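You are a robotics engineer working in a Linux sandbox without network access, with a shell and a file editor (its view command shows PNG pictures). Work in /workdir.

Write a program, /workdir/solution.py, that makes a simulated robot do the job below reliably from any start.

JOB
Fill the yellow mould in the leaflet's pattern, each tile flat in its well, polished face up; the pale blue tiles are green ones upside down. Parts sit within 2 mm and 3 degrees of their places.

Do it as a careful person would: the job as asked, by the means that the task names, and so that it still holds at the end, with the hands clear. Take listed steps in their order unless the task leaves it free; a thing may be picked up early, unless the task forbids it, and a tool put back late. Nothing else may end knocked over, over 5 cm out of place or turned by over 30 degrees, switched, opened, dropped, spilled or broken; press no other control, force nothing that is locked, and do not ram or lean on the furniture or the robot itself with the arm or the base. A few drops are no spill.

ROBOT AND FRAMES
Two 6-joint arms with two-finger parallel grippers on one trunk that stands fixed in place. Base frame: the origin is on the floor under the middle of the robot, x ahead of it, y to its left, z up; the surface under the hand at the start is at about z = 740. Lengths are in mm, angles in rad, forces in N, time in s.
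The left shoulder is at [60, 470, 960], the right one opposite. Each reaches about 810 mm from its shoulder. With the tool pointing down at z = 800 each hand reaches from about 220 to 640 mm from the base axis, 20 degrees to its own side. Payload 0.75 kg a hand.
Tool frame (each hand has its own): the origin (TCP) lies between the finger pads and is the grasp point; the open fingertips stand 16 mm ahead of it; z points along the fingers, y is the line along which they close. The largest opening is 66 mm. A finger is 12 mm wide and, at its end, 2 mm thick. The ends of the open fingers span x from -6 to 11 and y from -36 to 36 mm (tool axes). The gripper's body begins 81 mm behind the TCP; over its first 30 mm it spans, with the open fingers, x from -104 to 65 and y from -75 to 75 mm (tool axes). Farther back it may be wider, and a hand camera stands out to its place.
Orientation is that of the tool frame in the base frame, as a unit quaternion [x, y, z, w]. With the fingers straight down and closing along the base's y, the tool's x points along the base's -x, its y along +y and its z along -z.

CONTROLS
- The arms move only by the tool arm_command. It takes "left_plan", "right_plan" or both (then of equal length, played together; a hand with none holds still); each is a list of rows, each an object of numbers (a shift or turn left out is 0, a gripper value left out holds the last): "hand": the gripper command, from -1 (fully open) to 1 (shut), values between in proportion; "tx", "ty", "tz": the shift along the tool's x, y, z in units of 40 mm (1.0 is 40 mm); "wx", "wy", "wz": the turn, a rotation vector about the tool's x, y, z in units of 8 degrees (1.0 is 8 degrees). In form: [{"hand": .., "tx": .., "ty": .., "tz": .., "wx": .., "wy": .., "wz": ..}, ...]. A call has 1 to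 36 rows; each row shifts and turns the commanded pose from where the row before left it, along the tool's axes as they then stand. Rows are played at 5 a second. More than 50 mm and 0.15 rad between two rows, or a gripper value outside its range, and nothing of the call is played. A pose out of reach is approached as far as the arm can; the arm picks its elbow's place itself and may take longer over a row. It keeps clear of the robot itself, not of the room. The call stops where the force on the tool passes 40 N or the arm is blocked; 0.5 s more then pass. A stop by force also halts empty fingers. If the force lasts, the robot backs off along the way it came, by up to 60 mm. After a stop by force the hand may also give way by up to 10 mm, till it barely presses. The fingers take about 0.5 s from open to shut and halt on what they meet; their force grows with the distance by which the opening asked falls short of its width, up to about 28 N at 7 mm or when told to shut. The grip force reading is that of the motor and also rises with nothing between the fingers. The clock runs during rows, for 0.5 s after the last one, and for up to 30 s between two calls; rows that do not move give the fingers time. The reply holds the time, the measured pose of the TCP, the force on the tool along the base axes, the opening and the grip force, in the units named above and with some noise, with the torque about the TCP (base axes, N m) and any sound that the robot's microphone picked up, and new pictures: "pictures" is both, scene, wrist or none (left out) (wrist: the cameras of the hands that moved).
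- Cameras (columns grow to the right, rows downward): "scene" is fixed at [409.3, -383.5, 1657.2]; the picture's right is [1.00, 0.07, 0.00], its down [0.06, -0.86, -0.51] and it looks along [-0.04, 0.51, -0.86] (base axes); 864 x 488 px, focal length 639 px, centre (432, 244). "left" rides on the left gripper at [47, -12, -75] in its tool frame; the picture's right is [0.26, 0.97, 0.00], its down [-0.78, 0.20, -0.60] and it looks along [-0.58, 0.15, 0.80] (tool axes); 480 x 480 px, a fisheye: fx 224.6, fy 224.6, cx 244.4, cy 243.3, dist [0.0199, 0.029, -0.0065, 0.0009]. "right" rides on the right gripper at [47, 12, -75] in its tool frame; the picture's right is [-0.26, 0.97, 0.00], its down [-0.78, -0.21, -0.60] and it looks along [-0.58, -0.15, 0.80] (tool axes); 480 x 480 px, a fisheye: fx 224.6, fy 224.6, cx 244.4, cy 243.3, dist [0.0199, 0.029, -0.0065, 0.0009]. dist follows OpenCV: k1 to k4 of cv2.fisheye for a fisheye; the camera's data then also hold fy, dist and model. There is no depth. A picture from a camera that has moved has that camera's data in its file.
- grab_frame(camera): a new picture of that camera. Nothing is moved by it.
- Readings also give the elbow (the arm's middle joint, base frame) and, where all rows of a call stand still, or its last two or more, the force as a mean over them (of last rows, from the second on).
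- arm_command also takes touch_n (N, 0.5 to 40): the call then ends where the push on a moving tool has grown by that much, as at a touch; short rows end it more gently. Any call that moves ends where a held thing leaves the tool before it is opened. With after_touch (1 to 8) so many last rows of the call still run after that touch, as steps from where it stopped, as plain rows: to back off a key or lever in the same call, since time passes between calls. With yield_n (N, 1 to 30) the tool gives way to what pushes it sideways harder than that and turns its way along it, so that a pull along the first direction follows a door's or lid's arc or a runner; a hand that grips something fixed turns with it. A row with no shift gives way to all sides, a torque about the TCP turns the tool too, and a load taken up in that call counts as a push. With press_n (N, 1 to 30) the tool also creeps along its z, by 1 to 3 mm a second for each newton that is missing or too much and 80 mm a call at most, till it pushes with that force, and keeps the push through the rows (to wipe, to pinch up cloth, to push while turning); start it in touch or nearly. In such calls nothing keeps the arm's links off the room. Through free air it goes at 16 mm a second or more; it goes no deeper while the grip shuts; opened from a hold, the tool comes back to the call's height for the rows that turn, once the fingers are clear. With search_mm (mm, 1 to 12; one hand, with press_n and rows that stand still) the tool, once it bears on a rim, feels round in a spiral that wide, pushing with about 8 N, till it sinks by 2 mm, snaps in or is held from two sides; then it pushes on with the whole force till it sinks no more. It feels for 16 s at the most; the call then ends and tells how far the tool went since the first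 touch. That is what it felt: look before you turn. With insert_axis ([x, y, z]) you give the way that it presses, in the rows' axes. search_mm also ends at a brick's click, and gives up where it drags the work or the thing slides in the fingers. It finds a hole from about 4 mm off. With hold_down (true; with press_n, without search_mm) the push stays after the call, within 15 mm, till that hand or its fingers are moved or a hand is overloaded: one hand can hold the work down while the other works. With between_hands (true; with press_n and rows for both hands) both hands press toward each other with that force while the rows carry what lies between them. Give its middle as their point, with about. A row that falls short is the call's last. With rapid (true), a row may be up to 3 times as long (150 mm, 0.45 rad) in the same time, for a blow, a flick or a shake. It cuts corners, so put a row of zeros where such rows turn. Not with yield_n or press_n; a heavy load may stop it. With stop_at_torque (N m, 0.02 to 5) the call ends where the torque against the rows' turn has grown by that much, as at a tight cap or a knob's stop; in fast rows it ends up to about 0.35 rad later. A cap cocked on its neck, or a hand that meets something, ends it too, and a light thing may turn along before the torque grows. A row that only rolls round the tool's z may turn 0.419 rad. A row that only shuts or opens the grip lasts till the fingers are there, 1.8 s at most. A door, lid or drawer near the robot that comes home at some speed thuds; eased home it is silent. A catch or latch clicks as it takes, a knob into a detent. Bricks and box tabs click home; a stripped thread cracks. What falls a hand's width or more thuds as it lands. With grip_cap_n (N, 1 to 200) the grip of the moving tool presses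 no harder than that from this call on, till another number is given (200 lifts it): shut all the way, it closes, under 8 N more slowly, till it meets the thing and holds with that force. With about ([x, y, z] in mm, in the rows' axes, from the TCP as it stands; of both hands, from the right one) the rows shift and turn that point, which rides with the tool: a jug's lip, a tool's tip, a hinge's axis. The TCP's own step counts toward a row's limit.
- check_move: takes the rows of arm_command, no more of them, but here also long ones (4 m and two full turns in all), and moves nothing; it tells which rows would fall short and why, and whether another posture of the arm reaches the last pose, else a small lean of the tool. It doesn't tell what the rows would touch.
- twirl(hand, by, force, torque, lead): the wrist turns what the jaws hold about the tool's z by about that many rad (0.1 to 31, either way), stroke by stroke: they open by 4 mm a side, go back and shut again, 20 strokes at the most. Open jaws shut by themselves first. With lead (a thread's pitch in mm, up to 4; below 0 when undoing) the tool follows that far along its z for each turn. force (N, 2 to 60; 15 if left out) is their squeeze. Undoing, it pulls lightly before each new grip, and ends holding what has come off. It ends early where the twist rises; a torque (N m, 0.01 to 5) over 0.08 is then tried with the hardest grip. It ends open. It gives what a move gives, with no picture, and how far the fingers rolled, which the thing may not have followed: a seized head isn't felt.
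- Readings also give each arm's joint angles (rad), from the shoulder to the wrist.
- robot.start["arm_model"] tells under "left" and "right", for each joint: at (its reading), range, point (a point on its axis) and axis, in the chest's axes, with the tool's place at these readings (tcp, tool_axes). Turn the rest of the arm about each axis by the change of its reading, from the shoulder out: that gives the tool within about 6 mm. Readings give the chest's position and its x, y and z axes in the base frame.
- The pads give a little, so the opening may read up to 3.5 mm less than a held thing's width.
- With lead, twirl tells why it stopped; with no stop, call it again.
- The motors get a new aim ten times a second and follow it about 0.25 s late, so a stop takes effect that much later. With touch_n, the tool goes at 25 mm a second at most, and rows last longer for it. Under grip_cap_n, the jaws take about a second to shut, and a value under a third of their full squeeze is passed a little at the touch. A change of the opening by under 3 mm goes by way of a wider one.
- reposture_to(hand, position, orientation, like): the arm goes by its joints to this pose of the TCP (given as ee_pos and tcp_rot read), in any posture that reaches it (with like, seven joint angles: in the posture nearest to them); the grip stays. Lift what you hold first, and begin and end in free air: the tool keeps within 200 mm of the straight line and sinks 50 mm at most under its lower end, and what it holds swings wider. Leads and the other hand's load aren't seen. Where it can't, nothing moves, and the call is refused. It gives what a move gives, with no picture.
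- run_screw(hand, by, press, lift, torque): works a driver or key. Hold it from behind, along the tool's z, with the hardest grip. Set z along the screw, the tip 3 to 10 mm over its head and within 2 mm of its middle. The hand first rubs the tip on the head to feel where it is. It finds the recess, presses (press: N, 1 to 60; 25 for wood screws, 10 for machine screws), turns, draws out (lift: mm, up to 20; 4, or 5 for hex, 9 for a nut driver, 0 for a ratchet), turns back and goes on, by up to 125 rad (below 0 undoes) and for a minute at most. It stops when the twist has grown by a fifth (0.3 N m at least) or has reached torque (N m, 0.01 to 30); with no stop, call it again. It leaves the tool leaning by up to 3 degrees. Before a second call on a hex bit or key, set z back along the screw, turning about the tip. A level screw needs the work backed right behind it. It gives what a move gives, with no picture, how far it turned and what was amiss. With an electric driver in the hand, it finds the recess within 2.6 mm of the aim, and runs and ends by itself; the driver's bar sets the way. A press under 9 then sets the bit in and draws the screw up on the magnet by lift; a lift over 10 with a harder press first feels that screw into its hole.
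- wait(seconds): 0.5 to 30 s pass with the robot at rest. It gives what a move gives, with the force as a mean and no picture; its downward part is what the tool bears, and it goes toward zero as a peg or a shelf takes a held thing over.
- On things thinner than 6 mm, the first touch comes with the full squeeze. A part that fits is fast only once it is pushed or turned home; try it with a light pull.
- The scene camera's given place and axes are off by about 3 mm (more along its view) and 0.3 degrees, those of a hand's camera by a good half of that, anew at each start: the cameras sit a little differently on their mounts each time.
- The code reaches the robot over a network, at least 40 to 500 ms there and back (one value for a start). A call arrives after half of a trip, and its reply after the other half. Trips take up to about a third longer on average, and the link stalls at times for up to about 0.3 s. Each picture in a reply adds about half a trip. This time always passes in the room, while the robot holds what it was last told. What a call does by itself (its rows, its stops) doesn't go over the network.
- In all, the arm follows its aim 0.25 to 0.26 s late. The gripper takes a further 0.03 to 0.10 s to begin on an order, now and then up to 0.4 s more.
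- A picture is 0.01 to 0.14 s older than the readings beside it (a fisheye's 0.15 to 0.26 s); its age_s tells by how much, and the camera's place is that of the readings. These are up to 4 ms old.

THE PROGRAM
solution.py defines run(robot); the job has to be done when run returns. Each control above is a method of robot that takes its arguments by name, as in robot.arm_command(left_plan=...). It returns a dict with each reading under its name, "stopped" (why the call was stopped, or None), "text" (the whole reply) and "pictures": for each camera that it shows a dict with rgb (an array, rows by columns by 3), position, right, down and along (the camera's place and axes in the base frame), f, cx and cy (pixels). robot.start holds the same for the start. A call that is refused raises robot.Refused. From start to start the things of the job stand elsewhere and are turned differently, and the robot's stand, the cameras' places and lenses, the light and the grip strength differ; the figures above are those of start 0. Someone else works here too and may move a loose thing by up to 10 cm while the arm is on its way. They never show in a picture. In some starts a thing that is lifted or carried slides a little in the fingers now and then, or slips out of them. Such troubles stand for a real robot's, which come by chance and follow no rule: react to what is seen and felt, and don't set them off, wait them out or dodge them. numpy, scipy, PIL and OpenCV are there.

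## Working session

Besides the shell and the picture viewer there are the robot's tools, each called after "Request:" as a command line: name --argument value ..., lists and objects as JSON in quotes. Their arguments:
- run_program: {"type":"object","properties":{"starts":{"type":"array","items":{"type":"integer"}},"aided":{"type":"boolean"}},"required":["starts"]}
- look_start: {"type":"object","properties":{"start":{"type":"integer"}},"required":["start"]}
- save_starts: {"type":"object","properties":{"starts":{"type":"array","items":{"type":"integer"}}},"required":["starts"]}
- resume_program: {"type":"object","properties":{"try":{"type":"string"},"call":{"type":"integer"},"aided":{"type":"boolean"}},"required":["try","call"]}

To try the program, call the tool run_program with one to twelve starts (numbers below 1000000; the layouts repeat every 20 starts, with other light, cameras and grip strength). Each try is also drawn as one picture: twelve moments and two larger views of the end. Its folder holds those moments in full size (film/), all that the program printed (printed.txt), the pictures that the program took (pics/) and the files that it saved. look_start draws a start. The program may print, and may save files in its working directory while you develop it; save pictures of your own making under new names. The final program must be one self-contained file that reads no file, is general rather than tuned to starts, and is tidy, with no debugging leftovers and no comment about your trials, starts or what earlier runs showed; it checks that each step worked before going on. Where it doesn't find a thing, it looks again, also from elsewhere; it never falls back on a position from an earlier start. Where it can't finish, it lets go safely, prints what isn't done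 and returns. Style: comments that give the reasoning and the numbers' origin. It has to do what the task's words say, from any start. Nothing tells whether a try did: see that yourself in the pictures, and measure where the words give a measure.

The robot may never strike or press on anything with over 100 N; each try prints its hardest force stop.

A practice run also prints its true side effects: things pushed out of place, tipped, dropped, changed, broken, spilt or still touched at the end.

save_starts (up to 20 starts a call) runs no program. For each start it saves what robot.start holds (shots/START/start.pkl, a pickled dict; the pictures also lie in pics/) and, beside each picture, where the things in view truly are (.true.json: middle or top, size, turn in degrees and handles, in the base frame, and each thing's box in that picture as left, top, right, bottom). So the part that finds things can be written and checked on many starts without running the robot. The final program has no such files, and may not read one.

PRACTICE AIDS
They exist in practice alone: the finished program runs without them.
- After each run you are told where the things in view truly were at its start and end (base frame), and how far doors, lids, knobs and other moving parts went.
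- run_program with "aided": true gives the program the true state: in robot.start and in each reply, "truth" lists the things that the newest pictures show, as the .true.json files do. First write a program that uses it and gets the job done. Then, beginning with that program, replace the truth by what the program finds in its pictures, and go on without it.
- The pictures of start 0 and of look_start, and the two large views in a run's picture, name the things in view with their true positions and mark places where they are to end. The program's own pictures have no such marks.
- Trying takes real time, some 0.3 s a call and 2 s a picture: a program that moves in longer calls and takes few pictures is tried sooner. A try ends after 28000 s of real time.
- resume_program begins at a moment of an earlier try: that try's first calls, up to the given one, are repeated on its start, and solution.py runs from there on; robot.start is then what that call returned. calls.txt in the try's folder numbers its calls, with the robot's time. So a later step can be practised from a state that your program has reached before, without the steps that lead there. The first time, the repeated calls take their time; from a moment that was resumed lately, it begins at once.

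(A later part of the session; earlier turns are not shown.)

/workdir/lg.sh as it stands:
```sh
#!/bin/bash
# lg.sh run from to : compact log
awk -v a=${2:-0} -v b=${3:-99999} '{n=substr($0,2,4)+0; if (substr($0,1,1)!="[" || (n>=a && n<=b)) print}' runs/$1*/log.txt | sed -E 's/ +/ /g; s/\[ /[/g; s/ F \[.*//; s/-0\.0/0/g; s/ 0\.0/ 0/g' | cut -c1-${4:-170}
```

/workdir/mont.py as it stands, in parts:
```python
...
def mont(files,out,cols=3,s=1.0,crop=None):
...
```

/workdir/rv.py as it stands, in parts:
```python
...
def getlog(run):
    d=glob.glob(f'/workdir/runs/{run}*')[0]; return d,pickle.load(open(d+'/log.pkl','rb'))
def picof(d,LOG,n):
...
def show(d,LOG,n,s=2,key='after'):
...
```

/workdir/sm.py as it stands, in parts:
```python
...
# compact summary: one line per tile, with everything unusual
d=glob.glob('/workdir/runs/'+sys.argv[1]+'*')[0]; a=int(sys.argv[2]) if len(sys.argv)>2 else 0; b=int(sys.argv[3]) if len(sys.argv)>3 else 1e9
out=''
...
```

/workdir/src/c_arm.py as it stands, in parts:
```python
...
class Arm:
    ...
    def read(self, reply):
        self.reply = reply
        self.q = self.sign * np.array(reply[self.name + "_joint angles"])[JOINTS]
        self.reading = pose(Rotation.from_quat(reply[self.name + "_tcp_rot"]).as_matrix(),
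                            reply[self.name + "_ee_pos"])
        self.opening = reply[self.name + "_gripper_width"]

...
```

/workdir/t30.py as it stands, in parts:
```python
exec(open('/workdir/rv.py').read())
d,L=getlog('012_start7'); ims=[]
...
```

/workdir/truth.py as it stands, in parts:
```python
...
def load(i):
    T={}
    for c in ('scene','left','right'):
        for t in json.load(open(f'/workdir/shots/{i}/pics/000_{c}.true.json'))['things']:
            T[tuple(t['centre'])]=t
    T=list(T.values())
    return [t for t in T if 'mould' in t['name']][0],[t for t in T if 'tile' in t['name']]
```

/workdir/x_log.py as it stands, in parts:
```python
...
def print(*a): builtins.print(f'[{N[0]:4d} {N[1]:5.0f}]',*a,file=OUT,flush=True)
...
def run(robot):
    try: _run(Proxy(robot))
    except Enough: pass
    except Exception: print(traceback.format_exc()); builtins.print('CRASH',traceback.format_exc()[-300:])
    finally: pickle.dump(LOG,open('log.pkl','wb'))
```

Request:
run_program --starts '[0,7,5,6,17,2,18,3]'

```text
start 0: the program ran to its end; ended at 681 s after 485 calls; force stops 0; side effects: ms tile20 is still touched; picture: runs/014_start0/film.png
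truly, at the start (base frame, mm): sample mould middle [412.0, 215.0, 744.0], turned 7.0 degrees; red mosaic tile middle [588.0, 491.0, 760.0], turned -76.0 degrees; green mosaic tile middle [355.0, 435.0, 760.0], turned -75.0 degrees; green mosaic tile middle [493.0, -27.0, 760.0], turned -99.0 degrees; cream mosaic tile middle [491.0, 558.0, 760.0], turned -79.0 degrees; green mosaic tile middle [335.0, 522.0, 760.0], turned -82.0 degrees; red mosaic tile middle [572.0, -41.0, 760.0], turned -94.0 degrees; cream mosaic tile middle [413.0, 539.0, 760.0], turned -76.0 degrees; green mosaic tile middle [510.0, 472.0, 760.0], turned -75.0 degrees; green mosaic tile middle [322.0, -93.0, 760.0], turned -97.0 degrees; cream mosaic tile middle [414.0, -16.0, 760.0], turned -96.0 degrees; red mosaic tile middle [433.0, 454.0, 760.0], turned -74.0 degrees; green mosaic tile middle [401.0, -103.0, 760.0], turned -100.0 degrees; cream mosaic tile middle [569.0, 576.0, 760.0], turned -78.0 degrees; green mosaic tile middle [334.0, -6.0, 760.0], turned -96.0 degrees; green mosaic tile middle [481.0, -114.0, 760.0], turned -97.0 degrees
truly, at the end (base frame, mm): sample mould middle [397.0, 218.0, 744.0], turned 9.0 degrees; red mosaic tile middle [461.0, 305.0, 747.0], turned -82.0 degrees; green mosaic tile middle [434.0, 146.0, 747.0], turned -171.0 degrees; green mosaic tile middle [493.0, -27.0, 760.0], turned -99.0 degrees; cream mosaic tile middle [491.0, 558.0, 760.0], turned -79.0 degrees; green mosaic tile middle [477.0, 205.0, 747.0], turned -82.0 degrees; red mosaic tile middle [572.0, -41.0, 760.0], turned -94.0 degrees; cream mosaic tile middle [426.0, 196.0, 747.0], turned -172.0 degrees; green mosaic tile middle [470.0, 254.0, 747.0], turned -81.0 degrees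; green mosaic tile middle [383.0, 138.0, 819.0], turned 9.0 degrees; cream mosaic tile middle [414.0, -16.0, 760.0], turned -96.0 degrees; red mosaic tile middle [419.0, 244.0, 749.0], turned -81.0 degrees; green mosaic tile middle [401.0, -103.0, 760.0], turned -100.0 degrees; cream mosaic tile middle [484.0, 154.0, 747.0], turned -80.0 degrees; green mosaic tile middle [411.0, 298.0, 747.0], turned 99.0 degrees; green mosaic tile middle [481.0, -114.0, 760.0], turned -97.0 degrees

start 7: the program ran to its end; ended at 1167 s after 666 calls; force stops 0; side effects: ms tile32 is still touched; picture: runs/014_start7/film.png
truly, at the start (base frame, mm): sample mould middle [418.0, 126.0, 744.0], turned 178.0 degrees; red mosaic tile middle [616.0, 327.0, 760.0], turned -87.0 degrees; green mosaic tile middle [376.0, 314.0, 760.0], turned -85.0 degrees; green mosaic tile middle [507.0, -128.0, 760.0], turned -102.0 degrees; cream mosaic tile middle [532.0, 410.0, 760.0], turned -90.0 degrees; green mosaic tile middle [372.0, 403.0, 760.0], turned -92.0 degrees; red mosaic tile middle [585.0, -145.0, 760.0], turned -97.0 degrees; cream mosaic tile middle [452.0, 405.0, 760.0], turned -86.0 degrees; green mosaic tile middle [536.0, 323.0, 760.0], turned -86.0 degrees; green mosaic tile middle [333.0, -185.0, 760.0], turned -100.0 degrees; cream mosaic tile middle [429.0, -113.0, 760.0], turned -99.0 degrees; red mosaic tile middle [456.0, 319.0, 760.0], turned -84.0 degrees; green mosaic tile middle [412.0, -199.0, 760.0], turned -103.0 degrees; cream mosaic tile middle [612.0, 414.0, 760.0], turned -88.0 degrees; green mosaic tile middle [350.0, -99.0, 760.0], turned -99.0 degrees; green mosaic tile middle [491.0, -214.0, 760.0], turned -100.0 degrees
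truly, at the end (base frame, mm): sample mould middle [369.0, 158.0, 744.0], turned 178.0 degrees; red mosaic tile middle [395.0, 182.0, 747.0], turned -92.0 degrees; green mosaic tile middle [397.0, 234.0, 747.0], turned -92.0 degrees; green mosaic tile middle [507.0, -128.0, 760.0], turned -102.0 degrees; cream mosaic tile middle [393.0, 132.0, 747.0], turned -92.0 degrees; green mosaic tile middle [392.0, 80.0, 747.0], turned -3.0 degrees; red mosaic tile middle [585.0, -145.0, 760.0], turned -97.0 degrees; cream mosaic tile middle [452.0, 405.0, 760.0], turned -86.0 degrees; green mosaic tile middle [446.0, 180.0, 747.0], turned -92.0 degrees; green mosaic tile middle [333.0, -185.0, 760.0], turned -100.0 degrees; cream mosaic tile middle [429.0, -113.0, 760.0], turned -99.0 degrees; red mosaic tile middle [449.0, 231.0, 747.0], turned -92.0 degrees; green mosaic tile middle [412.0, -199.0, 760.0], turned -103.0 degrees; cream mosaic tile middle [443.0, 78.0, 747.0], turned -92.0 degrees; green mosaic tile middle [350.0, -99.0, 760.0], turned -99.0 degrees; green mosaic tile middle [492.0, -213.0, 784.0], turned -99.0 degrees

start 5: the program ran to its end; ended at 745 s after 469 calls; force stops 0; side effects: none; picture: runs/014_start5/film.png
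truly, at the start (base frame, mm): sample mould middle [522.0, -9.0, 744.0], turned 93.0 degrees; red mosaic tile middle [650.0, 284.0, 760.0], turned -76.0 degrees; green mosaic tile middle [417.0, 227.0, 760.0], turned -75.0 degrees; green mosaic tile middle [499.0, -193.0, 760.0], turned -88.0 degrees; cream mosaic tile middle [553.0, 351.0, 760.0], turned -79.0 degrees; green mosaic tile middle [397.0, 313.0, 760.0], turned -82.0 degrees; red mosaic tile middle [579.0, -191.0, 760.0], turned -83.0 degrees; cream mosaic tile middle [475.0, 331.0, 760.0], turned -76.0 degrees; green mosaic tile middle [573.0, 265.0, 760.0], turned -75.0 degrees; green mosaic tile middle [344.0, -290.0, 760.0], turned -86.0 degrees; cream mosaic tile middle [419.0, -197.0, 760.0], turned -85.0 degrees; red mosaic tile middle [495.0, 246.0, 760.0], turned -73.0 degrees; green mosaic tile middle [424.0, -285.0, 760.0], turned -89.0 degrees; cream mosaic tile middle [630.0, 369.0, 760.0], turned -77.0 degrees; green mosaic tile middle [339.0, -203.0, 760.0], turned -85.0 degrees; green mosaic tile middle [504.0, -280.0, 760.0], turned -86.0 degrees
truly, at the end (base frame, mm): sample mould middle [390.0, 36.0, 744.0], turned 93.0 degrees; red mosaic tile middle [413.0, 63.0, 747.0], turned -177.0 degrees; green mosaic tile middle [467.0, 16.0, 747.0], turned 93.0 degrees; green mosaic tile middle [360.0, 111.0, 747.0], turned -87.0 degrees; cream mosaic tile middle [416.0, 13.0, 747.0], turned -177.0 degrees; green mosaic tile middle [315.0, 7.0, 747.0], turned -177.0 degrees; red mosaic tile middle [318.0, -44.0, 747.0], turned 3.0 degrees; cream mosaic tile middle [363.0, 61.0, 747.0], turned -177.0 degrees; green mosaic tile middle [464.0, 66.0, 747.0], turned -177.0 degrees;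 green mosaic tile middle [411.0, 114.0, 747.0], turned -87.0 degrees; cream mosaic tile middle [470.0, -36.0, 747.0], turned -87.0 degrees; red mosaic tile middle [462.0, 117.0, 747.0], turned -87.0 degrees; green mosaic tile middle [368.0, -42.0, 747.0], turned 3.0 degrees; cream mosaic tile middle [309.0, 109.0, 747.0], turned -177.0 degrees; green mosaic tile middle [312.0, 58.0, 747.0], turned -86.0 degrees; green mosaic tile middle [419.0, -38.0, 747.0], turned 3.0 degrees

start 6: the program ran to its end; ended at 1323 s after 796 calls; force stops 0; side effects: none; picture: runs/014_start6/film.png
truly, at the start (base frame, mm): sample mould middle [540.0, 97.0, 744.0], turned -104.0 degrees; red mosaic tile middle [643.0, 338.0, 760.0], turned -97.0 degrees; green mosaic tile middle [405.0, 367.0, 760.0], turned -95.0 degrees; green mosaic tile middle [563.0, -136.0, 760.0], turned -81.0 degrees; cream mosaic tile middle [575.0, 435.0, 760.0], turned -100.0 degrees; green mosaic tile middle [417.0, 455.0, 760.0], turned -102.0 degrees; red mosaic tile middle [642.0, -125.0, 760.0], turned -76.0 degrees; cream mosaic tile middle [496.0, 444.0, 760.0], turned -96.0 degrees; green mosaic tile middle [564.0, 348.0, 760.0], turned -96.0 degrees; green mosaic tile middle [420.0, -251.0, 760.0], turned -80.0 degrees; cream mosaic tile middle [484.0, -149.0, 760.0], turned -78.0 degrees; red mosaic tile middle [484.0, 358.0, 760.0], turned -94.0 degrees; green mosaic tile middle [499.0, -236.0, 760.0], turned -82.0 degrees; cream mosaic tile middle [655.0, 425.0, 760.0], turned -98.0 degrees; green mosaic tile middle [405.0, -164.0, 760.0], turned -78.0 degrees; green mosaic tile middle [577.0, -223.0, 760.0], turned -79.0 degrees
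truly, at the end (base frame, mm): sample mould middle [460.0, 199.0, 744.0], turned -103.0 degrees; red mosaic tile middle [491.0, 218.0, 747.0], turned -103.0 degrees; green mosaic tile middle [467.0, 119.0, 747.0], turned -103.0 degrees; green mosaic tile middle [391.0, 242.0, 747.0], turned -13.0 degrees; cream mosaic tile middle [516.0, 107.0, 747.0], turned -103.0 degrees; green mosaic tile middle [529.0, 156.0, 747.0], turned -103.0 degrees; red mosaic tile middle [368.0, 143.0, 747.0], turned 77.0 degrees; cream mosaic tile middle [479.0, 169.0, 747.0], turned -104.0 degrees; green mosaic tile middle [540.0, 207.0, 747.0], turned -103.0 degrees; green mosaic tile middle [452.0, 280.0, 747.0], turned -13.0 degrees; cream mosaic tile middle [404.0, 16.0, 744.0], turned -36.0 degrees; red mosaic tile middle [552.0, 256.0, 747.0], turned -103.0 degrees; green mosaic tile middle [502.0, 268.0, 747.0], turned -103.0 degrees; cream mosaic tile middle [441.0, 230.0, 747.0], turned -103.0 degrees; green mosaic tile middle [417.0, 131.0, 747.0], turned -13.0 degrees; green mosaic tile middle [379.0, 193.0, 747.0], turned -103.0 degrees

start 17: the program ran to its end; ended at 1202 s after 737 calls; force stops 0; side effects: none; picture: runs/014_start17/film.png
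truly, at the start (base frame, mm): sample mould middle [403.0, 102.0, 744.0], turned -87.0 degrees; red mosaic tile middle [543.0, 285.0, 760.0], turned -93.0 degrees; green mosaic tile middle [303.0, 299.0, 760.0], turned -92.0 degrees; green mosaic tile middle [472.0, -220.0, 760.0], turned -104.0 degrees; cream mosaic tile middle [469.0, 377.0, 760.0], turned -96.0 degrees; green mosaic tile middle [309.0, 388.0, 760.0], turned -99.0 degrees; red mosaic tile middle [549.0, -241.0, 760.0], turned -99.0 degrees; cream mosaic tile middle [389.0, 381.0, 760.0], turned -93.0 degrees; green mosaic tile middle [463.0, 290.0, 760.0], turned -92.0 degrees; green mosaic tile middle [296.0, -271.0, 760.0], turned -102.0 degrees; cream mosaic tile middle [394.0, -202.0, 760.0], turned -101.0 degrees; red mosaic tile middle [383.0, 295.0, 760.0], turned -90.0 degrees; green mosaic tile middle [374.0, -288.0, 760.0], turned -105.0 degrees; cream mosaic tile middle [549.0, 372.0, 760.0], turned -95.0 degrees; green mosaic tile middle [316.0, -185.0, 760.0], turned -101.0 degrees; green mosaic tile middle [452.0, -306.0, 760.0], turned -102.0 degrees
truly, at the end (base frame, mm): sample mould middle [371.0, 132.0, 744.0], turned -87.0 degrees; red mosaic tile middle [444.0, 212.0, 747.0], turned -87.0 degrees; green mosaic tile middle [447.0, 161.0, 747.0], turned -87.0 degrees; green mosaic tile middle [472.0, -220.0, 760.0], turned -104.0 degrees; cream mosaic tile middle [398.0, 108.0, 747.0], turned -177.0 degrees; green mosaic tile middle [449.0, 110.0, 747.0], turned -177.0 degrees; red mosaic tile middle [217.0, -124.0, 744.0], turned -116.0 degrees; cream mosaic tile middle [344.0, 156.0, 747.0], turned -177.0 degrees; green mosaic tile middle [393.0, 209.0, 747.0],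 turned -87.0 degrees; green mosaic tile middle [296.0, -271.0, 760.0], turned -102.0 degrees; cream mosaic tile middle [394.0, -202.0, 760.0], turned -101.0 degrees; red mosaic tile middle [395.0, 158.0, 747.0], turned -177.0 degrees; green mosaic tile middle [350.0, 55.0, 747.0], turned -87.0 degrees; cream mosaic tile middle [452.0, 60.0, 747.0], turned -177.0 degrees; green mosaic tile middle [342.0, 207.0, 747.0], turned 93.0 degrees; green mosaic tile middle [401.0, 57.0, 747.0], turned -87.0 degrees

start 2: the program ran to its end; ended at 880 s after 566 calls; force stops 0; side effects: none; picture: runs/014_start2/film.png
truly, at the start (base frame, mm): sample mould middle [361.0, 55.0, 744.0], turned -7.0 degrees; green mosaic tile middle [302.0, 302.0, 760.0], turned -85.0 degrees; green mosaic tile middle [447.0, -154.0, 760.0], turned -78.0 degrees; cream mosaic tile middle [457.0, 399.0, 760.0], turned -90.0 degrees; green mosaic tile middle [298.0, 390.0, 760.0], turned -92.0 degrees; red mosaic tile middle [525.0, -138.0, 760.0], turned -73.0 degrees; cream mosaic tile middle [377.0, 393.0, 760.0], turned -86.0 degrees; green mosaic tile middle [461.0, 311.0, 760.0], turned -86.0 degrees; green mosaic tile middle [310.0, -276.0, 760.0], turned -76.0 degrees; cream mosaic tile middle [368.0, -171.0, 760.0], turned -75.0 degrees; red mosaic tile middle [381.0, 307.0, 760.0], turned -84.0 degrees; green mosaic tile middle [388.0, -257.0, 760.0], turned -79.0 degrees; cream mosaic tile middle [537.0, 402.0, 760.0], turned -88.0 degrees; green mosaic tile middle [291.0, -191.0, 760.0], turned -75.0 degrees; green mosaic tile middle [466.0, -239.0, 760.0], turned -76.0 degrees; red mosaic tile middle [544.0, -221.0, 760.0], turned -80.0 degrees
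truly, at the end (base frame, mm): sample mould middle [342.0, 58.0, 744.0], turned -9.0 degrees; red mosaic tile middle [429.0, 122.0, 747.0], turned -99.0 degrees; green mosaic tile middle [305.0, -14.0, 747.0], turned -99.0 degrees; green mosaic tile middle [378.0, 130.0, 747.0], turned -9.0 degrees; cream mosaic tile middle [363.0, 30.0, 747.0], turned 171.0 degrees; green mosaic tile middle [297.0, 390.0, 760.0], turned -92.0 degrees; red mosaic tile middle [525.0, -138.0, 760.0], turned -73.0 degrees; cream mosaic tile middle [377.0, 393.0, 760.0], turned -86.0 degrees; green mosaic tile middle [413.0, 21.0, 747.0], turned -99.0 degrees; green mosaic tile middle [421.0, 71.0, 747.0], turned -9.0 degrees; cream mosaic tile middle [369.0, -171.0, 760.0], turned -75.0 degrees; red mosaic tile middle [371.0, 79.0, 747.0], turned -99.0 degrees; green mosaic tile middle [313.0, -273.0, 760.0], turned -77.0 degrees; cream mosaic tile middle [406.0, -30.0, 747.0], turned 171.0 degrees; green mosaic tile middle [291.0, -191.0, 760.0], turned -75.0 degrees; green mosaic tile middle [356.0, -22.0, 747.0], turned -9.0 degrees

start 18: the program ran to its end; ended at 598 s after 401 calls; force stops 0; side effects: ms tile10 is still touched; picture: runs/014_start18/film.png
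truly, at the start (base frame, mm): sample mould middle [346.0, 148.0, 744.0], turned -104.0 degrees; red mosaic tile middle [477.0, 395.0, 760.0], turned -95.0 degrees; green mosaic tile middle [238.0, 416.0, 760.0], turned -94.0 degrees; green mosaic tile middle [392.0, -87.0, 760.0], turned -87.0 degrees; cream mosaic tile middle [406.0, 489.0, 760.0], turned -98.0 degrees; green mosaic tile middle [247.0, 504.0, 760.0], turned -100.0 degrees; red mosaic tile middle [472.0, -83.0, 760.0], turned -82.0 degrees; cream mosaic tile middle [327.0, 495.0, 760.0], turned -94.0 degrees; green mosaic tile middle [398.0, 402.0, 760.0], turned -94.0 degrees; green mosaic tile middle [239.0, -188.0, 760.0], turned -85.0 degrees; cream mosaic tile middle [313.0, -92.0, 760.0], turned -84.0 degrees; red mosaic tile middle [318.0, 409.0, 760.0], turned -92.0 degrees; green mosaic tile middle [319.0, -180.0, 760.0], turned -88.0 degrees; cream mosaic tile middle [486.0, 482.0, 760.0], turned -96.0 degrees; green mosaic tile middle [233.0, -100.0, 760.0], turned -83.0 degrees; green mosaic tile middle [399.0, -174.0, 760.0], turned -85.0 degrees
truly, at the end (base frame, mm): sample mould middle [354.0, 129.0, 744.0], turned -102.0 degrees; red mosaic tile middle [445.0, 187.0, 747.0], turned -102.0 degrees; green mosaic tile middle [238.0, 416.0, 760.0], turned -94.0 degrees; green mosaic tile middle [392.0, -87.0, 760.0], turned -87.0 degrees; green mosaic tile middle [424.0, 88.0, 747.0], turned -102.0 degrees; red mosaic tile middle [472.0, -83.0, 760.0], turned -82.0 degrees; cream mosaic tile middle [327.0, 495.0, 760.0], turned -94.0 degrees; green mosaic tile middle [434.0, 138.0, 747.0], turned -102.0 degrees; green mosaic tile middle [239.0, -188.0, 760.0], turned -85.0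 degrees; cream mosaic tile middle [313.0, -92.0, 760.0], turned -84.0 degrees; red mosaic tile middle [318.0, 409.0, 760.0], turned -92.0 degrees; green mosaic tile middle [319.0, -180.0, 760.0], turned -88.0 degrees; cream mosaic tile middle [412.0, 38.0, 747.0], turned -102.0 degrees; green mosaic tile middle [233.0, -100.0, 760.0], turned -83.0 degrees; green mosaic tile middle [362.0, 49.0, 747.0], turned -12.0 degrees; red mosaic tile middle [479.0, -168.0, 760.0], turned -88.0 degrees

start 3: the program ran to its end; ended at 1007 s after 614 calls; force stops 0; side effects: none; picture: runs/014_start3/film.png
truly, at the start (base frame, mm): sample mould middle [547.0, 121.0, 744.0], turned 44.0 degrees; red mosaic tile middle [659.0, 352.0, 760.0], turned -92.0 degrees; green mosaic tile middle [420.0, 360.0, 760.0], turned -90.0 degrees; green mosaic tile middle [543.0, -143.0, 760.0], turned -85.0 degrees; cream mosaic tile middle [583.0, 443.0, 760.0], turned -95.0 degrees; green mosaic tile middle [423.0, 448.0, 760.0], turned -97.0 degrees; red mosaic tile middle [623.0, -137.0, 760.0], turned -80.0 degrees; cream mosaic tile middle [503.0, 444.0, 760.0], turned -91.0 degrees; green mosaic tile middle [579.0, 355.0, 760.0], turned -91.0 degrees; green mosaic tile middle [394.0, -249.0, 760.0], turned -83.0 degrees; cream mosaic tile middle [464.0, -151.0, 760.0], turned -82.0 degrees; red mosaic tile middle [500.0, 358.0, 760.0], turned -89.0 degrees; green mosaic tile middle [473.0, -239.0, 760.0], turned -86.0 degrees; cream mosaic tile middle [663.0, 439.0, 760.0], turned -93.0 degrees; green mosaic tile middle [384.0, -162.0, 760.0], turned -82.0 degrees; green mosaic tile middle [553.0, -231.0, 760.0], turned -83.0 degrees
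truly, at the end (base frame, mm): sample mould middle [455.0, 149.0, 744.0], turned 43.0 degrees; red mosaic tile middle [456.0, 185.0, 747.0], turned -137.0 degrees; green mosaic tile middle [526.0, 111.0, 747.0], turned -137.0 degrees; green mosaic tile middle [381.0, 115.0, 747.0], turned -137.0 degrees; cream mosaic tile middle [563.0, 146.0, 747.0], turned -137.0 degrees; green mosaic tile middle [528.0, 183.0, 747.0], turned -137.0 degrees; red mosaic tile middle [451.0, 41.0, 747.0], turned -46.0 degrees; cream mosaic tile middle [491.0, 148.0, 747.0], turned -137.0 degrees; green mosaic tile middle [493.0, 220.0, 747.0], turned -137.0 degrees; green mosaic tile middle [383.0, 187.0, 747.0], turned -47.0 degrees; cream mosaic tile middle [346.0, 152.0, 747.0], turned -47.0 degrees; red mosaic tile middle [458.0, 257.0, 747.0], turned -137.0 degrees; green mosaic tile middle [489.0, 76.0, 747.0], turned -46.0 degrees; cream mosaic tile middle [418.0, 150.0, 747.0], turned -136.0 degrees; green mosaic tile middle [416.0, 78.0, 747.0], turned -46.0 degrees; green mosaic tile middle [421.0, 222.0, 747.0], turned -47.0 degrees
```

```bash
cd /workdir; cat runs/014_start*/printed.txt; python3 sm.py 014_start0 | sed -E 's/ H[0-9]+:[^ ]*//g' | cut -c1-700;  python3 sm.py 014_start7 | sed -E 's/ H[0-9]+:[^ ]*//g' | cut -c1-700
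```

```text
 #0 recover #4 survey loose 16
13 29s (3, 0) cream cream left 0: g4.5 . <-3.8,-1.8,3.2|0.1> <-1.1,-0.9,-3.8|0.1> <-3.5,-1.0,2.7|0.0> <-2.4,0.0,1.0|-0.1> #43 TEST release at [2.4 0.0 5.4] -0.06688840301898778 M[inf,inf] #47 straddle M[0.9,0.1]
72 103s (3, 1) green green left 0: g5.4 . <-3.0,-3.9,3.8|0.0> <0.5,0.2,-2.5|-0.2> <-0.5,-2.3,2.3|-0.2> <-0.9,-2.3,2.8|0.6> #96 TEST release at [1.2 -2.1 6.5] 0.6359709106220901 M[inf,inf] #100 straddle M[inf,inf] #114 straddle M[0.2,0.6]
129 179s (3, 2) green green left 0: g4.3 . <-3.3,-2.7,2.9|0.1> <0.1,0.2,-3.8|-1.0> <1.7,-0.2,2.6|0.1> <1.5,-0.5,2.3|0.1> #150 TEST release at [-1.5 -0.4 6.8] 0.05661079105023252 M[1.5,1.7] #154 straddle M[1.4,1.1]
173 231s (3, 3) red red left 0: g3.2 . <-2.1,-2.7,4.5|0.1> <0.3,0.0,-2.1|-0.3> <-1.4,2.6,2.1|-0.0> !208 mould 0 0.58 [-0.2 0.3 -0.4] <0.9,2.6,2.0|-0.1> #208 TEST release at [-0.9 2.5 6.3] -0.06143629144504245 M[inf,inf] #212 straddle #222 STOPPED stopped in row 3 (left hand): the held thing left the tool; th #222 trouble: stopped in row 3 (left hand): the held thing left the tool; t #222 recover #225 survey loose 13 #233 straddle M[1.1,2.8] #241 straddle M[0.3,0.7]
254 348s (2, 0) green green left 0: g4.5 . <-3.2,-3.0,4.5|-0.4> <0.3,0.3,-3.4|0.2> <1.5,-2.5,1.5|4.3> <-0.0,-3.1,1.9|4.3> #283 TEST release at [1.8 -1.2 6.3] 4.261742519445403 M[3.8,1.4] #287 straddle M[0.1,0.1]
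299 405s (2, 1) cream cream left 0: g4.2 . <-1.1,-3.3,2.7|0.1> <0.3,0.3,-1.8|0.5> M[0.3,0.5]
319 434s (2, 2) red red left 0: !321 red 30 0.83 [2.2 13.6 0.2] g3.9 . <-2.5,-3.7,4.1|0.0> <0.4,0.2,-1.9|0.1> <-3.7,-3.5,0.8|0.2> <-3.7,-3.7,0.9|0.2> #348 TEST release at [3.8 -3.6 5.3] 0.18471673553233992 M[inf,inf] #352 straddle M[0.8,0.3]
365 490s (2, 3) green blue right 0: g5.0 #373 hand_over g5.0 . <-1.8,-3.3,4.0|-0.4> <0.1,-0.3,-3.3|-0.0> !409 mould 0 0.66 [0.8 0.8 -0.8] <-2.6,-2.9,3.3|-0.1> !415 mould 0 0.68 [0.2 -0.1 -0.5] <-1.5,-2.9,2.6|-0.0> #415 TEST release at [1.3 -2.9 8.0] -0.15494955950906114 M[inf,inf] #419 straddle M[inf,inf] #431 straddle !440 mould 0 0.61 [0.1 -0.1 -0.1] !443 mould 0 0.59 [-0.0 0.2 -0.3] M[2.5,0.3] #448 straddle M[0.5,0.8]
460 629s (1, 0) green blue right 0: g5.6 #469 hand_over !474 shaded 30 0.67 [-3.5 -2.8 1.2] g4.8
 #0 recover #4 survey !12 rack 60 0.97 [-1.4 7.5 -1.0] loose 16
12 29s (3, 0) cream cream left 0: !15 cream 30 0.63 [-0.4 2.6 0.8] g5.2 !22 mould 30 0.59 [-0.0 7.6 0.7] . <-3.9,1.2,3.0|0.7> <-2.0,-2.4,2.8|0.0> <0.2,-0.6,-4.5|-0.1> <0.4,3.2,-2.3|-0.3> <0.6,3.2,-2.3|-0.6> #46 TEST release at [-0.8 3.1 2.2] -0.514776255559994 M[inf,inf] #50 straddle #77 trouble: the fingers don't get to the well #77 recover #80 survey loose 16
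87 162s (3, 0) cream cream left -10: #120 trouble: the fingers don't get to the tile #120 recover #123 survey loose 16
130 238s (3, 0) cream cream left -10: g4.6 . <-0.4,-1.1,0.1|-0.2> <-0.3,0.2,-3.9|0.1> <-3.8,-0.9,1.4|-0.1> <-4.7,-0.8,1.0|-0.3> #163 TEST release at [4.6 -0.9 5.4] -0.32974821831144346 M[inf,inf] #167 straddle M[1.0,0.2]
182 331s (3, 1) green green left 0: g4.7 . <0.6,-1.2,3.5|-0.4> <-0.5,-1.9,0.7|0.2> <0.1,-0.1,-4.2|-0.5> <0.0,-2.7,2.7|0.2> <-0.5,-2.8,3.4|0.2> #216 TEST release at [0.7 -2.7 7.0] 0.205873689144299 M[inf,inf] #220 straddle M[inf,inf] #234 straddle M[0.1,0.4]
259 455s (3, 2) green green left 0: g4.1 . <-2.8,-2.3,2.5|0.2> <3.2,-0.0,-3.9|-0.4> <-1.3,-2.8,4.4|-0.0> <2.2,0.1,-3.7|-0.1> <3.0,0.2,0.9|0.1> <3.1,0.2,0.9|0.1> #291 TEST release at [-3.0 0.3 5.3] 0.10264028892671723 M[0.2,0.8]
295 512s (3, 3) red red left 0: !297 red 30 0.66 [6.6 6.8 -0.8] g4.6 . <-3.4,-3.4,4.3|0.1> <0.2,0.0,-3.1|-0.4> <-1.1,0.9,2.0|-0.2> <-1.5,2.0,1.4|-0.2> #322 TEST release at [1.4 1.9 5.9] -0.2133558647472553 !326 mould 10 0.57 [0.5 -0.1 -1.0] M[inf,inf] #326 straddle #335 STOPPED stopped in row 2 (left hand): the held thing left the tool; th #335 trouble: stopped in row 2 (left hand): the held thing left the tool; t #335 recover #338 survey loose 14 #345 straddle M[0.2,0.9]
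355 622s (2, 0) green green left 0: !357 green 30 0.97 [-2.8 -7.3 -3.3] #363 trouble: the grip missed the tile #363 recover #366 survey loose 13
373 661s (2, 0) green green left 0: !376 green 30 1.00 [0.0 -6.7 -7.4] #386 trouble: the grip missed the tile #386 recover #389 survey !391 mould 60 0.97 [-20.7 1.3 -0.2] loose 13
396 712s (2, 0) green green left 0: !399 green 30 0.91 [0.6 -3.1 -9.3] g4.0 . <-1.7,-2.2,2.9|-0.1> <0.3,-0.2,-3.9|0.7> <0.5,-3.1,2.1|4.3> <0.9,-2.4,2.5|4.1> #431 TEST release at [0.7 -0.7 6.8] 4.122785636229986 M[1.9,1.4] #435 straddle #442 STOPPED stopped in row 2 (left hand): the held thing left the tool; th #442 trouble: stopped in row 2 (left hand): the held thing left the tool; t #442 recover #445 survey loose 13
452 818s (2, 0) green green left 0: !455 green 30 0.65 [-4.8 12.6 -2.8] !457 green 15 0.97 [4.4 3.9 -9.3] g4.1 . <-2.2,-4.2,2.8|-0.1> <0.2,-0.1,-4.0|0.4> <-0.3,-3.2,1.2|4.4> <0.6,-3.2,1.5|4.3> #489 TEST release at [1.1 -1.3 5.9] 4.329222359009572 M[1.8,1.4] #493 straddle M[0.8,0.6]
505 906s (2, 1) cream cream left 0: g4.9 . <-3.3,-2.0,4.8|0.5> <-1.6,-1.8,-2.6|0.6> <-1.9,-1.6,3.9|0.4> <-0.0,0.2,-2.6|0.7> M[0.2,0.4]
536 956s (2, 2) red red left 0: g5.2 . <-1.6,-1.5,3.2|0.2> <1.0,-0.1,-1.1|-0.6> <-7.0,-4.4,2.4|-0.1> <-7.0,-3.9,1.9|0.3> #568 TEST release at [7.0 -3.8 6.6] 0.2504511123446658 M[inf,inf] #572 straddle M[inf,inf] #586 straddle M[0.4,0.5]
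600 1057s (2, 3) green green left 0: g2.6 . <-3.1,-2.3,4.4|0.1> <1.0,0.0,-1.1|0.0> <-3.0,-1.6,1.2|-0.4> <-3.2,-1.6,1.5|-0.3> #626 TEST release at [3.1 -1.7 6.0] -0.2855744596566442 !630 mould 10 0.56 [0.9 -0.7 -1.1] M[inf,inf] #630 straddle M[inf,inf] #641 straddle !657 mould 10 0.60 [-1.9 0.8 -0.7] M[1.3,1.0]
657 1148s (1, 0) green green right 15: g3.7
```

```bash
cd /workdir && cat > sq.py <<'E'
import sys,re,subprocess,glob
# only what was unusual
for r in sys.argv[1:]:
  for d in sorted(glob.glob('/workdir/runs/'+r+('*' if 'start' not in r else ''))):
    o=subprocess.run(['python3','/workdir/sm.py',d.split('/')[-1]+'/'],capture_output=True,text=True).stdout
    ls=[re.sub(r' H\d+:\S*| #\d+ (recover|check_all|withdraw)| loose 16','',l) for l in o.split('\n') if l.strip()]
    print('==',d.split('/')[-1],len(ls)-1,'picks, until',ls[-1].split()[1] if len(ls)>1 else '')
    for l in ls:
        l=re.sub(r'STOPPED stopped in row \d+ \(\w+ hand\): (.{22}).*?(?= #\d+ trouble)',r'STOP \1',l); l=re.sub(r' #\d+ trouble: stopped in row[^#]*',' ',l)
        l=re.sub(r'(green|red|cream) \1 ',r'\1 ',l)
        if re.search(r'STOP|trouble|straddle|drawn|Trace|Error|Not done',l) or l.count('<')>4: print(l[:520])
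E
sed -i "s#glob.glob('/workdir/runs/'+sys.argv\[1\]+'\*')\[0\]#sorted(glob.glob('/workdir/runs/'+sys.argv[1]+'*') if sys.argv[1][-1]!='/' else ['/workdir/runs/'+sys.argv[1]])[0]#" sm.py; sed -i "s#d=glob.glob(f'/workdir/runs/{run}\*')\[0\]#d=sorted(glob.glob(f'/workdir/runs/{run}*'))[0]#" rv.py; sed -i 's#runs/$1\*/log.txt#runs/$1/log.txt#' lg.sh; python3 sq.py 014_start5 014_start3 014_start6 014_start17 014_start2 014_start18
```

```text
== 014_start5 17 picks, until 702s
 #4 survey #12 straddle #31 drawn [-122.1 29.7 0.0] [0.0 0.0 -0.6]
345 548s (0, 0) red right -5: g4.3 !359 mould 30 0.98 [2.7 -7.7 -0.3] . <-3.2,-0.9,3.6|0.2> <0.2,-0.3,-1.3|-0.1> M[inf,inf] #371 straddle !374 mould 30 0.68 [-2.7 3.1 -0.9] !382 mould 0 0.67 [0.5 -0.1 0.3] M[0.5,0.1]
== 014_start3 21 picks, until 956s
 #4 survey !7 mould 60 0.96 [-8.3 -6.0 0.8] !10 rack 60 0.96 [-18.9 19.9 0.1] #13 straddle #35 drawn [-62.4 18.9 0.0] [0.0 0.0 -0.4]
35 65s (3, 0) cream left -10: !37 cream 30 0.18 [0.0 0.0 0.0] #37 trouble: the tile isn't seen #40 survey
73 134s (3, 1) green left 0: g3.9 . <-3.5,-3.0,4.7|0.1> <-0.5,-3.9,-1.2|-0.9> <-2.6,-2.7,4.1|0.3> <-0.1,-2.4,-2.7|-0.5> <-3.7,-2.2,4.2|-0.0> <0.1,-0.2,-4.5|-0.3> M[0.5,0.7]
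409 657s (0, 0) red right -30: !412 red 30 0.86 [-3.6 -8.9 -2.0] g1.8 !422 mould 30 1.00 [18.0 -6.8 4.9] . !426 mould 0 0.68 [1.6 -0.4 -0.4] <-1.1,-3.4,-0.3|0.2> <-0.4,0.4,-2.0|0.7> M[2.6,1.2] #435 straddle !438 mould 30 0.96 [-13.1 9.6 -0.1] M[0.2,0.3]
494 794s (0, 2) green blue right 0: !497 blue 30 0.73 [-9.1 -3.1 0.1] !501 blue 0 0.56 [3.0 -0.1 -0.1] g2.1 #503 hand_over !509 shaded 30 0.38 [0.0 0.0 0.0] #509 trouble: the tile isn't seen !515 mould 60 0.90 [-1.8 -10.2 -1.4] . #515 hand_over !520 shaded 30 0.84 [-20.9 11.8 -6.8] !522 shaded 15 0.82 [-2.6 7.5 -0.8] g4.6 !537 mould 30 1.00 [1.8 9.3 -0.2] . <-1.7,-3.1,3.7|-0.2> <0.1,0.3,-2.2|-0.3> M[3.3,2.4] #550 straddle M[1.2,0.8]
== 014_start6 31 picks, until 1312s
 #4 survey !7 mould 60 0.96 [-6.1 -11.9 2.5] !12 rack 60 1.00 [-13.2 7.9 -0.4] #28 straddle #48 drawn [-60.6 80.9 0.0] [0.0 0.0 0.3]
79 135s (3, 0) cream left -5: !81 cream 30 0.00 [0.0 0.0 0.0] #81 trouble: the tile isn't seen #84 survey
115 196s (3, 1) green left 0: g4.7 . <-3.1,-2.9,3.3|0.1> <3.7,-0.0,-3.6|-0.5> <-7.2,-2.2,5.0|-0.1> <-4.7,-1.8,5.6|0.0> <-3.0,-3.1,4.6|0.2> <0.4,-0.1,-2.5|-0.5> M[inf,inf] #153 straddle M[0.4,0.5]
329 493s (1, 0) green blue right 0: g4.3 #341 hand_over !346 shaded 30 0.45 [0.0 0.0 0.0] #346 trouble: the tile isn't seen !352 mould 60 0.93 [-3.5 -7.6 0.5] . #352 hand_over !357 shaded 30 0.38 [0.0 0.0 0.0] #357 trouble: the tile isn't seen . #363 set_down !365 mould 20 0.38 [0.0 0.0 0.0] !365 mould 130 0.38 [0.0 0.0 0.0] #370 survey loose 9
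378 605s (1, 0) green left 0: #386 trouble: the grip missed the tile #389 survey loose 9
396 640s (1, 0) green left 0: #407 trouble: the grip missed the tile #410 survey loose 8
417 683s (1, 0) green blue right 0: g4.8 #424 hand_over !429 shaded 30 0.52 [3.3 0.3 0.5] !433 shaded 0 0.34 [0.0 0.0 0.0] #433 trouble: the tile isn't seen #439 hand_over !444 shaded 30 0.87 [-1.7 15.2 -4.2] g5.1 . <-2.6,-1.3,4.0|0.0> <0.1,0.1,-3.8|0.3> M[0.6,0.5]
751 1220s (0, 3) cream left -5: !754 cream 30 0.00 [0.0 0.0 0.0] #754 trouble: the tile isn't seen #757 survey loose 1
764 1251s (0, 3) cream left 0: g4.9 . !776 mould 0 0.44 [0.0 0.0 0.0] !776 mould 110 0.44 [0.0 0.0 0.0] #776 trouble: the mould isn't seen . #780 set_down #786 survey loose 1
793 1312s (0, 3) cream left 0: !796 cream 30 0.00 [0.0 0.0 0.0] #796 trouble: the tile isn't seen
== 014_start17 21 picks, until 1160s
74 122s (3, 2) green left 0: g4.2 #80 STOP the held thing left th #83 survey loose 14
113 194s (3, 3) red left 0: g5.6 . <-2.7,-1.4,3.5|-0.0> <0.4,-1.4,-2.8|-1.0> <-2.6,-4.1,4.2|-0.1> <0.4,-1.5,-2.9|-0.7> <-2.7,-1.5,4.2|0.2> <0.9,-0.2,-2.1|0.3> M[0.1,0.5]
148 240s (2, 0) green left 0: g3.9 #156 STOP the held thing left th #159 survey loose 12
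166 274s (2, 0) green right 15: g4.5 !179 mould 30 0.41 [0.0 0.0 0.0] !179 mould 140 0.41 [0.0 0.0 0.0] #179 trouble: the mould isn't seen . #183 set_down #192 survey loose 12
282 469s (2, 3) green left 0: !284 green 30 0.61 [-0.6 2.3 -0.6] g4.6 . <-2.3,-2.4,4.0|0.4> <2.1,-0.4,-0.7|0.3> <-2.1,-1.0,3.8|0.2> <1.5,-0.3,-1.4|0.1> !317 mould 10 0.50 [-3.2 0.0 -0.1] M[inf,inf] #317 straddle M[0.6,0.7]
331 540s (1, 0) green right 5: !334 green 30 0.55 [-0.1 0.8 0.7] g4.2 !340 mould 30 0.56 [-1.5 -1.7 -4.3] . !344 mould 0 0.58 [0.7 0.3 0.2] <-1.3,-3.3,1.2|0.0> !351 mould 0 0.66 [0.0 -0.3 0.2] <-1.4,1.2,-1.3|0.4> !355 mould 0 0.57 [-0.2 2.5 0.2] <-1.0,-4.0,1.8|0.2> !361 mould 0 0.63 [-0.5 -0.4 0.2] <-0.4,1.9,4.9|1.9> #362 trouble: the well is out of reach . #366 set_down
462 755s (1, 3) green blue right 0: g5.0 #471 hand_over !476 shaded 30 0.76 [-4.7 8.9 -2.7] g5.2 !491 mould 30 0.90 [11.2 1.6 -0.3] . !494 mould 0 0.52 [0.1 0.3 0.5] <-1.8,-3.1,4.0|0.2> <0.6,-0.3,-1.3|0.3> !505 mould 10 0.61 [-5.2 -0.7 -0.6] M[inf,inf] #505 straddle !507 mould 30 1.00 [-7.3 -1.1 0.4] M[0.9,0.6]
521 857s (0, 0) red right -5: g3.8 . !535 mould 0 0.55 [-0.2 -0.1 0.3] <-4.7,-3.9,7.0|-0.1> !538 mould 0 0.61 [0.1 0.1 -0.7] <-3.0,-2.8,5.3|0.1> !545 mould 0 0.58 [0.4 0.1 0.0] <-3.3,1.0,0.2|0.0> !548 mould 0 0.60 [-0.9 -0.5 -0.1] <-1.8,-1.5,5.2|-0.9> !555 mould 0 0.60 [-0.3 0.4 -0.1] <-0.8,3.7,4.5|0.1> !560 mould 0 0.58 [-1.3 -2.1 -0.3] <-0.9,0.0,4.2|-0.3> !564 mould 0 0.59 [-0.7 -1.5 0.0] <-1.1,-1.0,4.4|-0.6> !571 mould 0 0.61 [-0.2 0.6 -0.1] <-1.7,-1.0,2.1|-0.9> !576 mould 0 0.59 [-0.8 -0.6 0.3] <-1.7,-1.1,3.2|-
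608 982s (0, 0) red left 0: g3.5 . !628 mould 0 0.40 [0.0 0.0 0.0] !628 mould 110 0.40 [0.0 0.0 0.0] #628 trouble: the mould isn't seen . #632 set_down !634 rack 20 0.64 [-2.1 -2.6 1.8] #638 survey loose 4
645 1051s (0, 0) red left -5: !648 red 30 0.00 [0.0 0.0 0.0] #648 trouble: the tile isn't seen #651 survey loose 4
660 1088s (0, 0) red right -5: #692 trouble: the fingers don't get to the tile #695 survey loose 4
705 1160s (0, 0) red right -5: #737 trouble: the fingers don't get to the tile
== 014_start2 19 picks, until 872s
14 29s (3, 0) cream left -5: g3.5 #25 trouble: the tile in the fingers isn't seen #26 STOP the held thing left th #29 survey
112 201s (3, 2) green blue right 0: g4.7 #119 hand_over !124 shaded 30 0.84 [16.0 2.8 -9.7] g4.2 . <-2.8,-2.7,5.3|-0.2> <3.0,-0.2,-4.1|-0.8> <-1.5,-2.3,3.6|-0.2> <1.1,0.1,-3.8|-0.3> M[inf,inf] #156 straddle M[0.3,0.9]
199 331s (2, 0) green right 0: g3.4 . <-2.0,-2.9,2.7|0.4> <1.3,3.0,-1.3|-0.1> <-2.7,-3.9,1.9|-0.1> <1.7,4.1,-1.4|0.0> <-1.1,-2.8,2.4|0.2> <1.7,2.6,-1.2|0.0> <-2.3,-2.7,2.6|-0.0> <0.1,-2.0,-3.4|0.3> <-2.2,-2.8,1.7|-0.1> <2.1,3.6,-1.0|-0.0> <-2.2,-3.0,3.6|-0.2> <1.6,2.9,-1.0|-0.1> <-2.2,-2.1,3.4|-0.3> <-0.4,-0.6,-5.1|0.0> M[0.9,0.3]
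382 588s (1, 0) green right 0: !385 green 30 0.00 [0.0 0.0 0.0] #385 trouble: the tile isn't seen #388 survey !394 rack 60 0.00 [0.0 0.0 0.0] !394 rack 170 0.00 [0.0 0.0 0.0] #394 trouble: the rack isn't seen #397 survey !403 rack 60 0.52 [6.5 16.1 -0.6] loose 8
407 643s (1, 0) green left 0: !409 green 30 0.94 [0.1 -8.6 -6.2] #439 trouble: the fingers don't get to the tile #442 survey !447 rack 60 0.57 [1.3 -4.9 -1.6] loose 11
450 701s (1, 0) green left 0: #460 trouble: the grip missed the tile #463 survey !465 mould 60 0.99 [0.4 -19.6 0.0] !468 rack 60 0.63 [-0.0 0.2 -0.2] loose 10
471 736s (1, 0) green left 0: #503 trouble: the fingers don't get to the tile #506 survey !511 rack 60 0.60 [0.0 -0.2 -0.1] loose 11
536 830s (1, 1) red right -5: !539 red 30 0.69 [-3.5 -7.1 -3.5] !541 red 15 0.84 [10.0 3.5 -3.3] !543 red 15 0.71 [11.9 2.6 -2.8] #551 trouble: the fingers don't get to the tile #554 survey !560 rack 60 0.58 [0.7 -7.6 3.2] loose 14
563 872s (1, 1) red right -5: !566 red 30 0.44 [0.0 0.0 0.0] #566 trouble: the tile isn't seen
== 014_start18 13 picks, until 570s
14 30s (3, 0) cream left 0: !16 cream 30 0.72 [4.7 -10.7 0.1] g5.3 !24 mould 30 0.49 [0.0 0.0 0.0] !24 mould 140 0.49 [0.0 0.0 0.0] #24 trouble: the mould isn't seen !28 mould 60 0.91 [-5.3 -8.3 0.2] . . <-3.5,-4.0,4.9|0.2> <0.3,0.0,-3.5|0.0> M[0.5,0.8]
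110 162s (2, 0) green right -20: g4.3 !119 mould 30 0.89 [-2.5 8.4 2.7] . . <-2.9,-0.5,5.6|0.2> <1.0,3.0,-1.2|0.0> <-1.7,-2.2,4.0|0.0> <1.5,2.6,-0.6|0.3> <-2.3,-3.1,3.1|-0.0> <-0.0,6.4,-3.3|-0.4> <-3.4,-2.5,2.9|-0.5> <1.0,2.3,-2.2|-0.2> M[2.1,0.3] #166 straddle !169 mould 30 0.84 [4.4 -7.7 1.3] M[0.2,0.5]
182 255s (2, 1) cream left 0: !184 cream 30 0.00 [0.0 0.0 0.0] #184 trouble: the tile isn't seen #187 survey !195 rack 60 0.98 [2.0 -7.5 0.1] loose 14
195 284s (2, 1) cream left 0: !197 cream 30 0.90 [-8.4 -4.1 -0.8] #207 trouble: the grip missed the tile #210 survey !212 mould 60 0.94 [0.8 12.0 0.2] loose 13
218 322s (2, 1) cream left 0: !220 cream 30 0.90 [-3.7 -6.0 -9.0] #247 trouble: the fingers don't get to the tile #250 survey loose 12
258 375s (2, 1) cream left 0: !260 cream 30 1.00 [-3.1 -2.2 -7.9] #287 trouble: the fingers don't get to the tile #290 survey loose 12
298 431s (2, 1) cream left 0: #330 trouble: the fingers don't get to the tile #333 survey loose 13
341 493s (2, 1) cream left 0: !343 cream 30 0.00 [0.0 0.0 0.0] #343 trouble: the tile isn't seen #346 survey loose 12
354 522s (2, 1) cream left 0: !357 cream 30 0.51 [0.3 -1.8 1.3] !362 cream 0 0.65 [3.4 -3.3 -3.2] !367 cream 0 0.47 [0.0 0.0 0.0] #367 trouble: the tile isn't seen #370 survey !372 mould 60 0.96 [10.8 -5.2 -0.1] loose 12
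378 570s (2, 1) cream left 0: !380 cream 30 0.77 [-10.0 -3.6 -0.9] #401 trouble: the grip missed the tile
```

```bash
cd /workdir && cat > vs.py <<'E'
# vs.py scale cols run:n[:key] ...   overlays of several looks
exec(open('/workdir/rv.py').read())
ims=[]; s=float(sys.argv[1])
for a in sys.argv[3:]:
    r,n,*k=a.split(':'); d,L=getlog(r if 'start' in r else f'{RUN}_start{r}') if 0 else (None,None)
    d=f'/workdir/runs/{r.replace("/","_start")}'; L=pickle.load(open(d+'/log.pkl','rb'))
    im=show(d,L,int(n),2,*k); im=cv2.resize(im,None,fx=s/2,fy=s/2,interpolation=cv2.INTER_AREA)[:int(440*s)]; cv2.putText(im,a,(5,20),0,0.6,(255,255,255),2); ims.append(im)
mont(ims,'v/a.png',int(sys.argv[2]),1)
E
python3 vs.py 1.3 3 014/3:37 014/6:81 014/18:184 014/17:179 014/17:628 014/2:394
```

```text
(no output)
```

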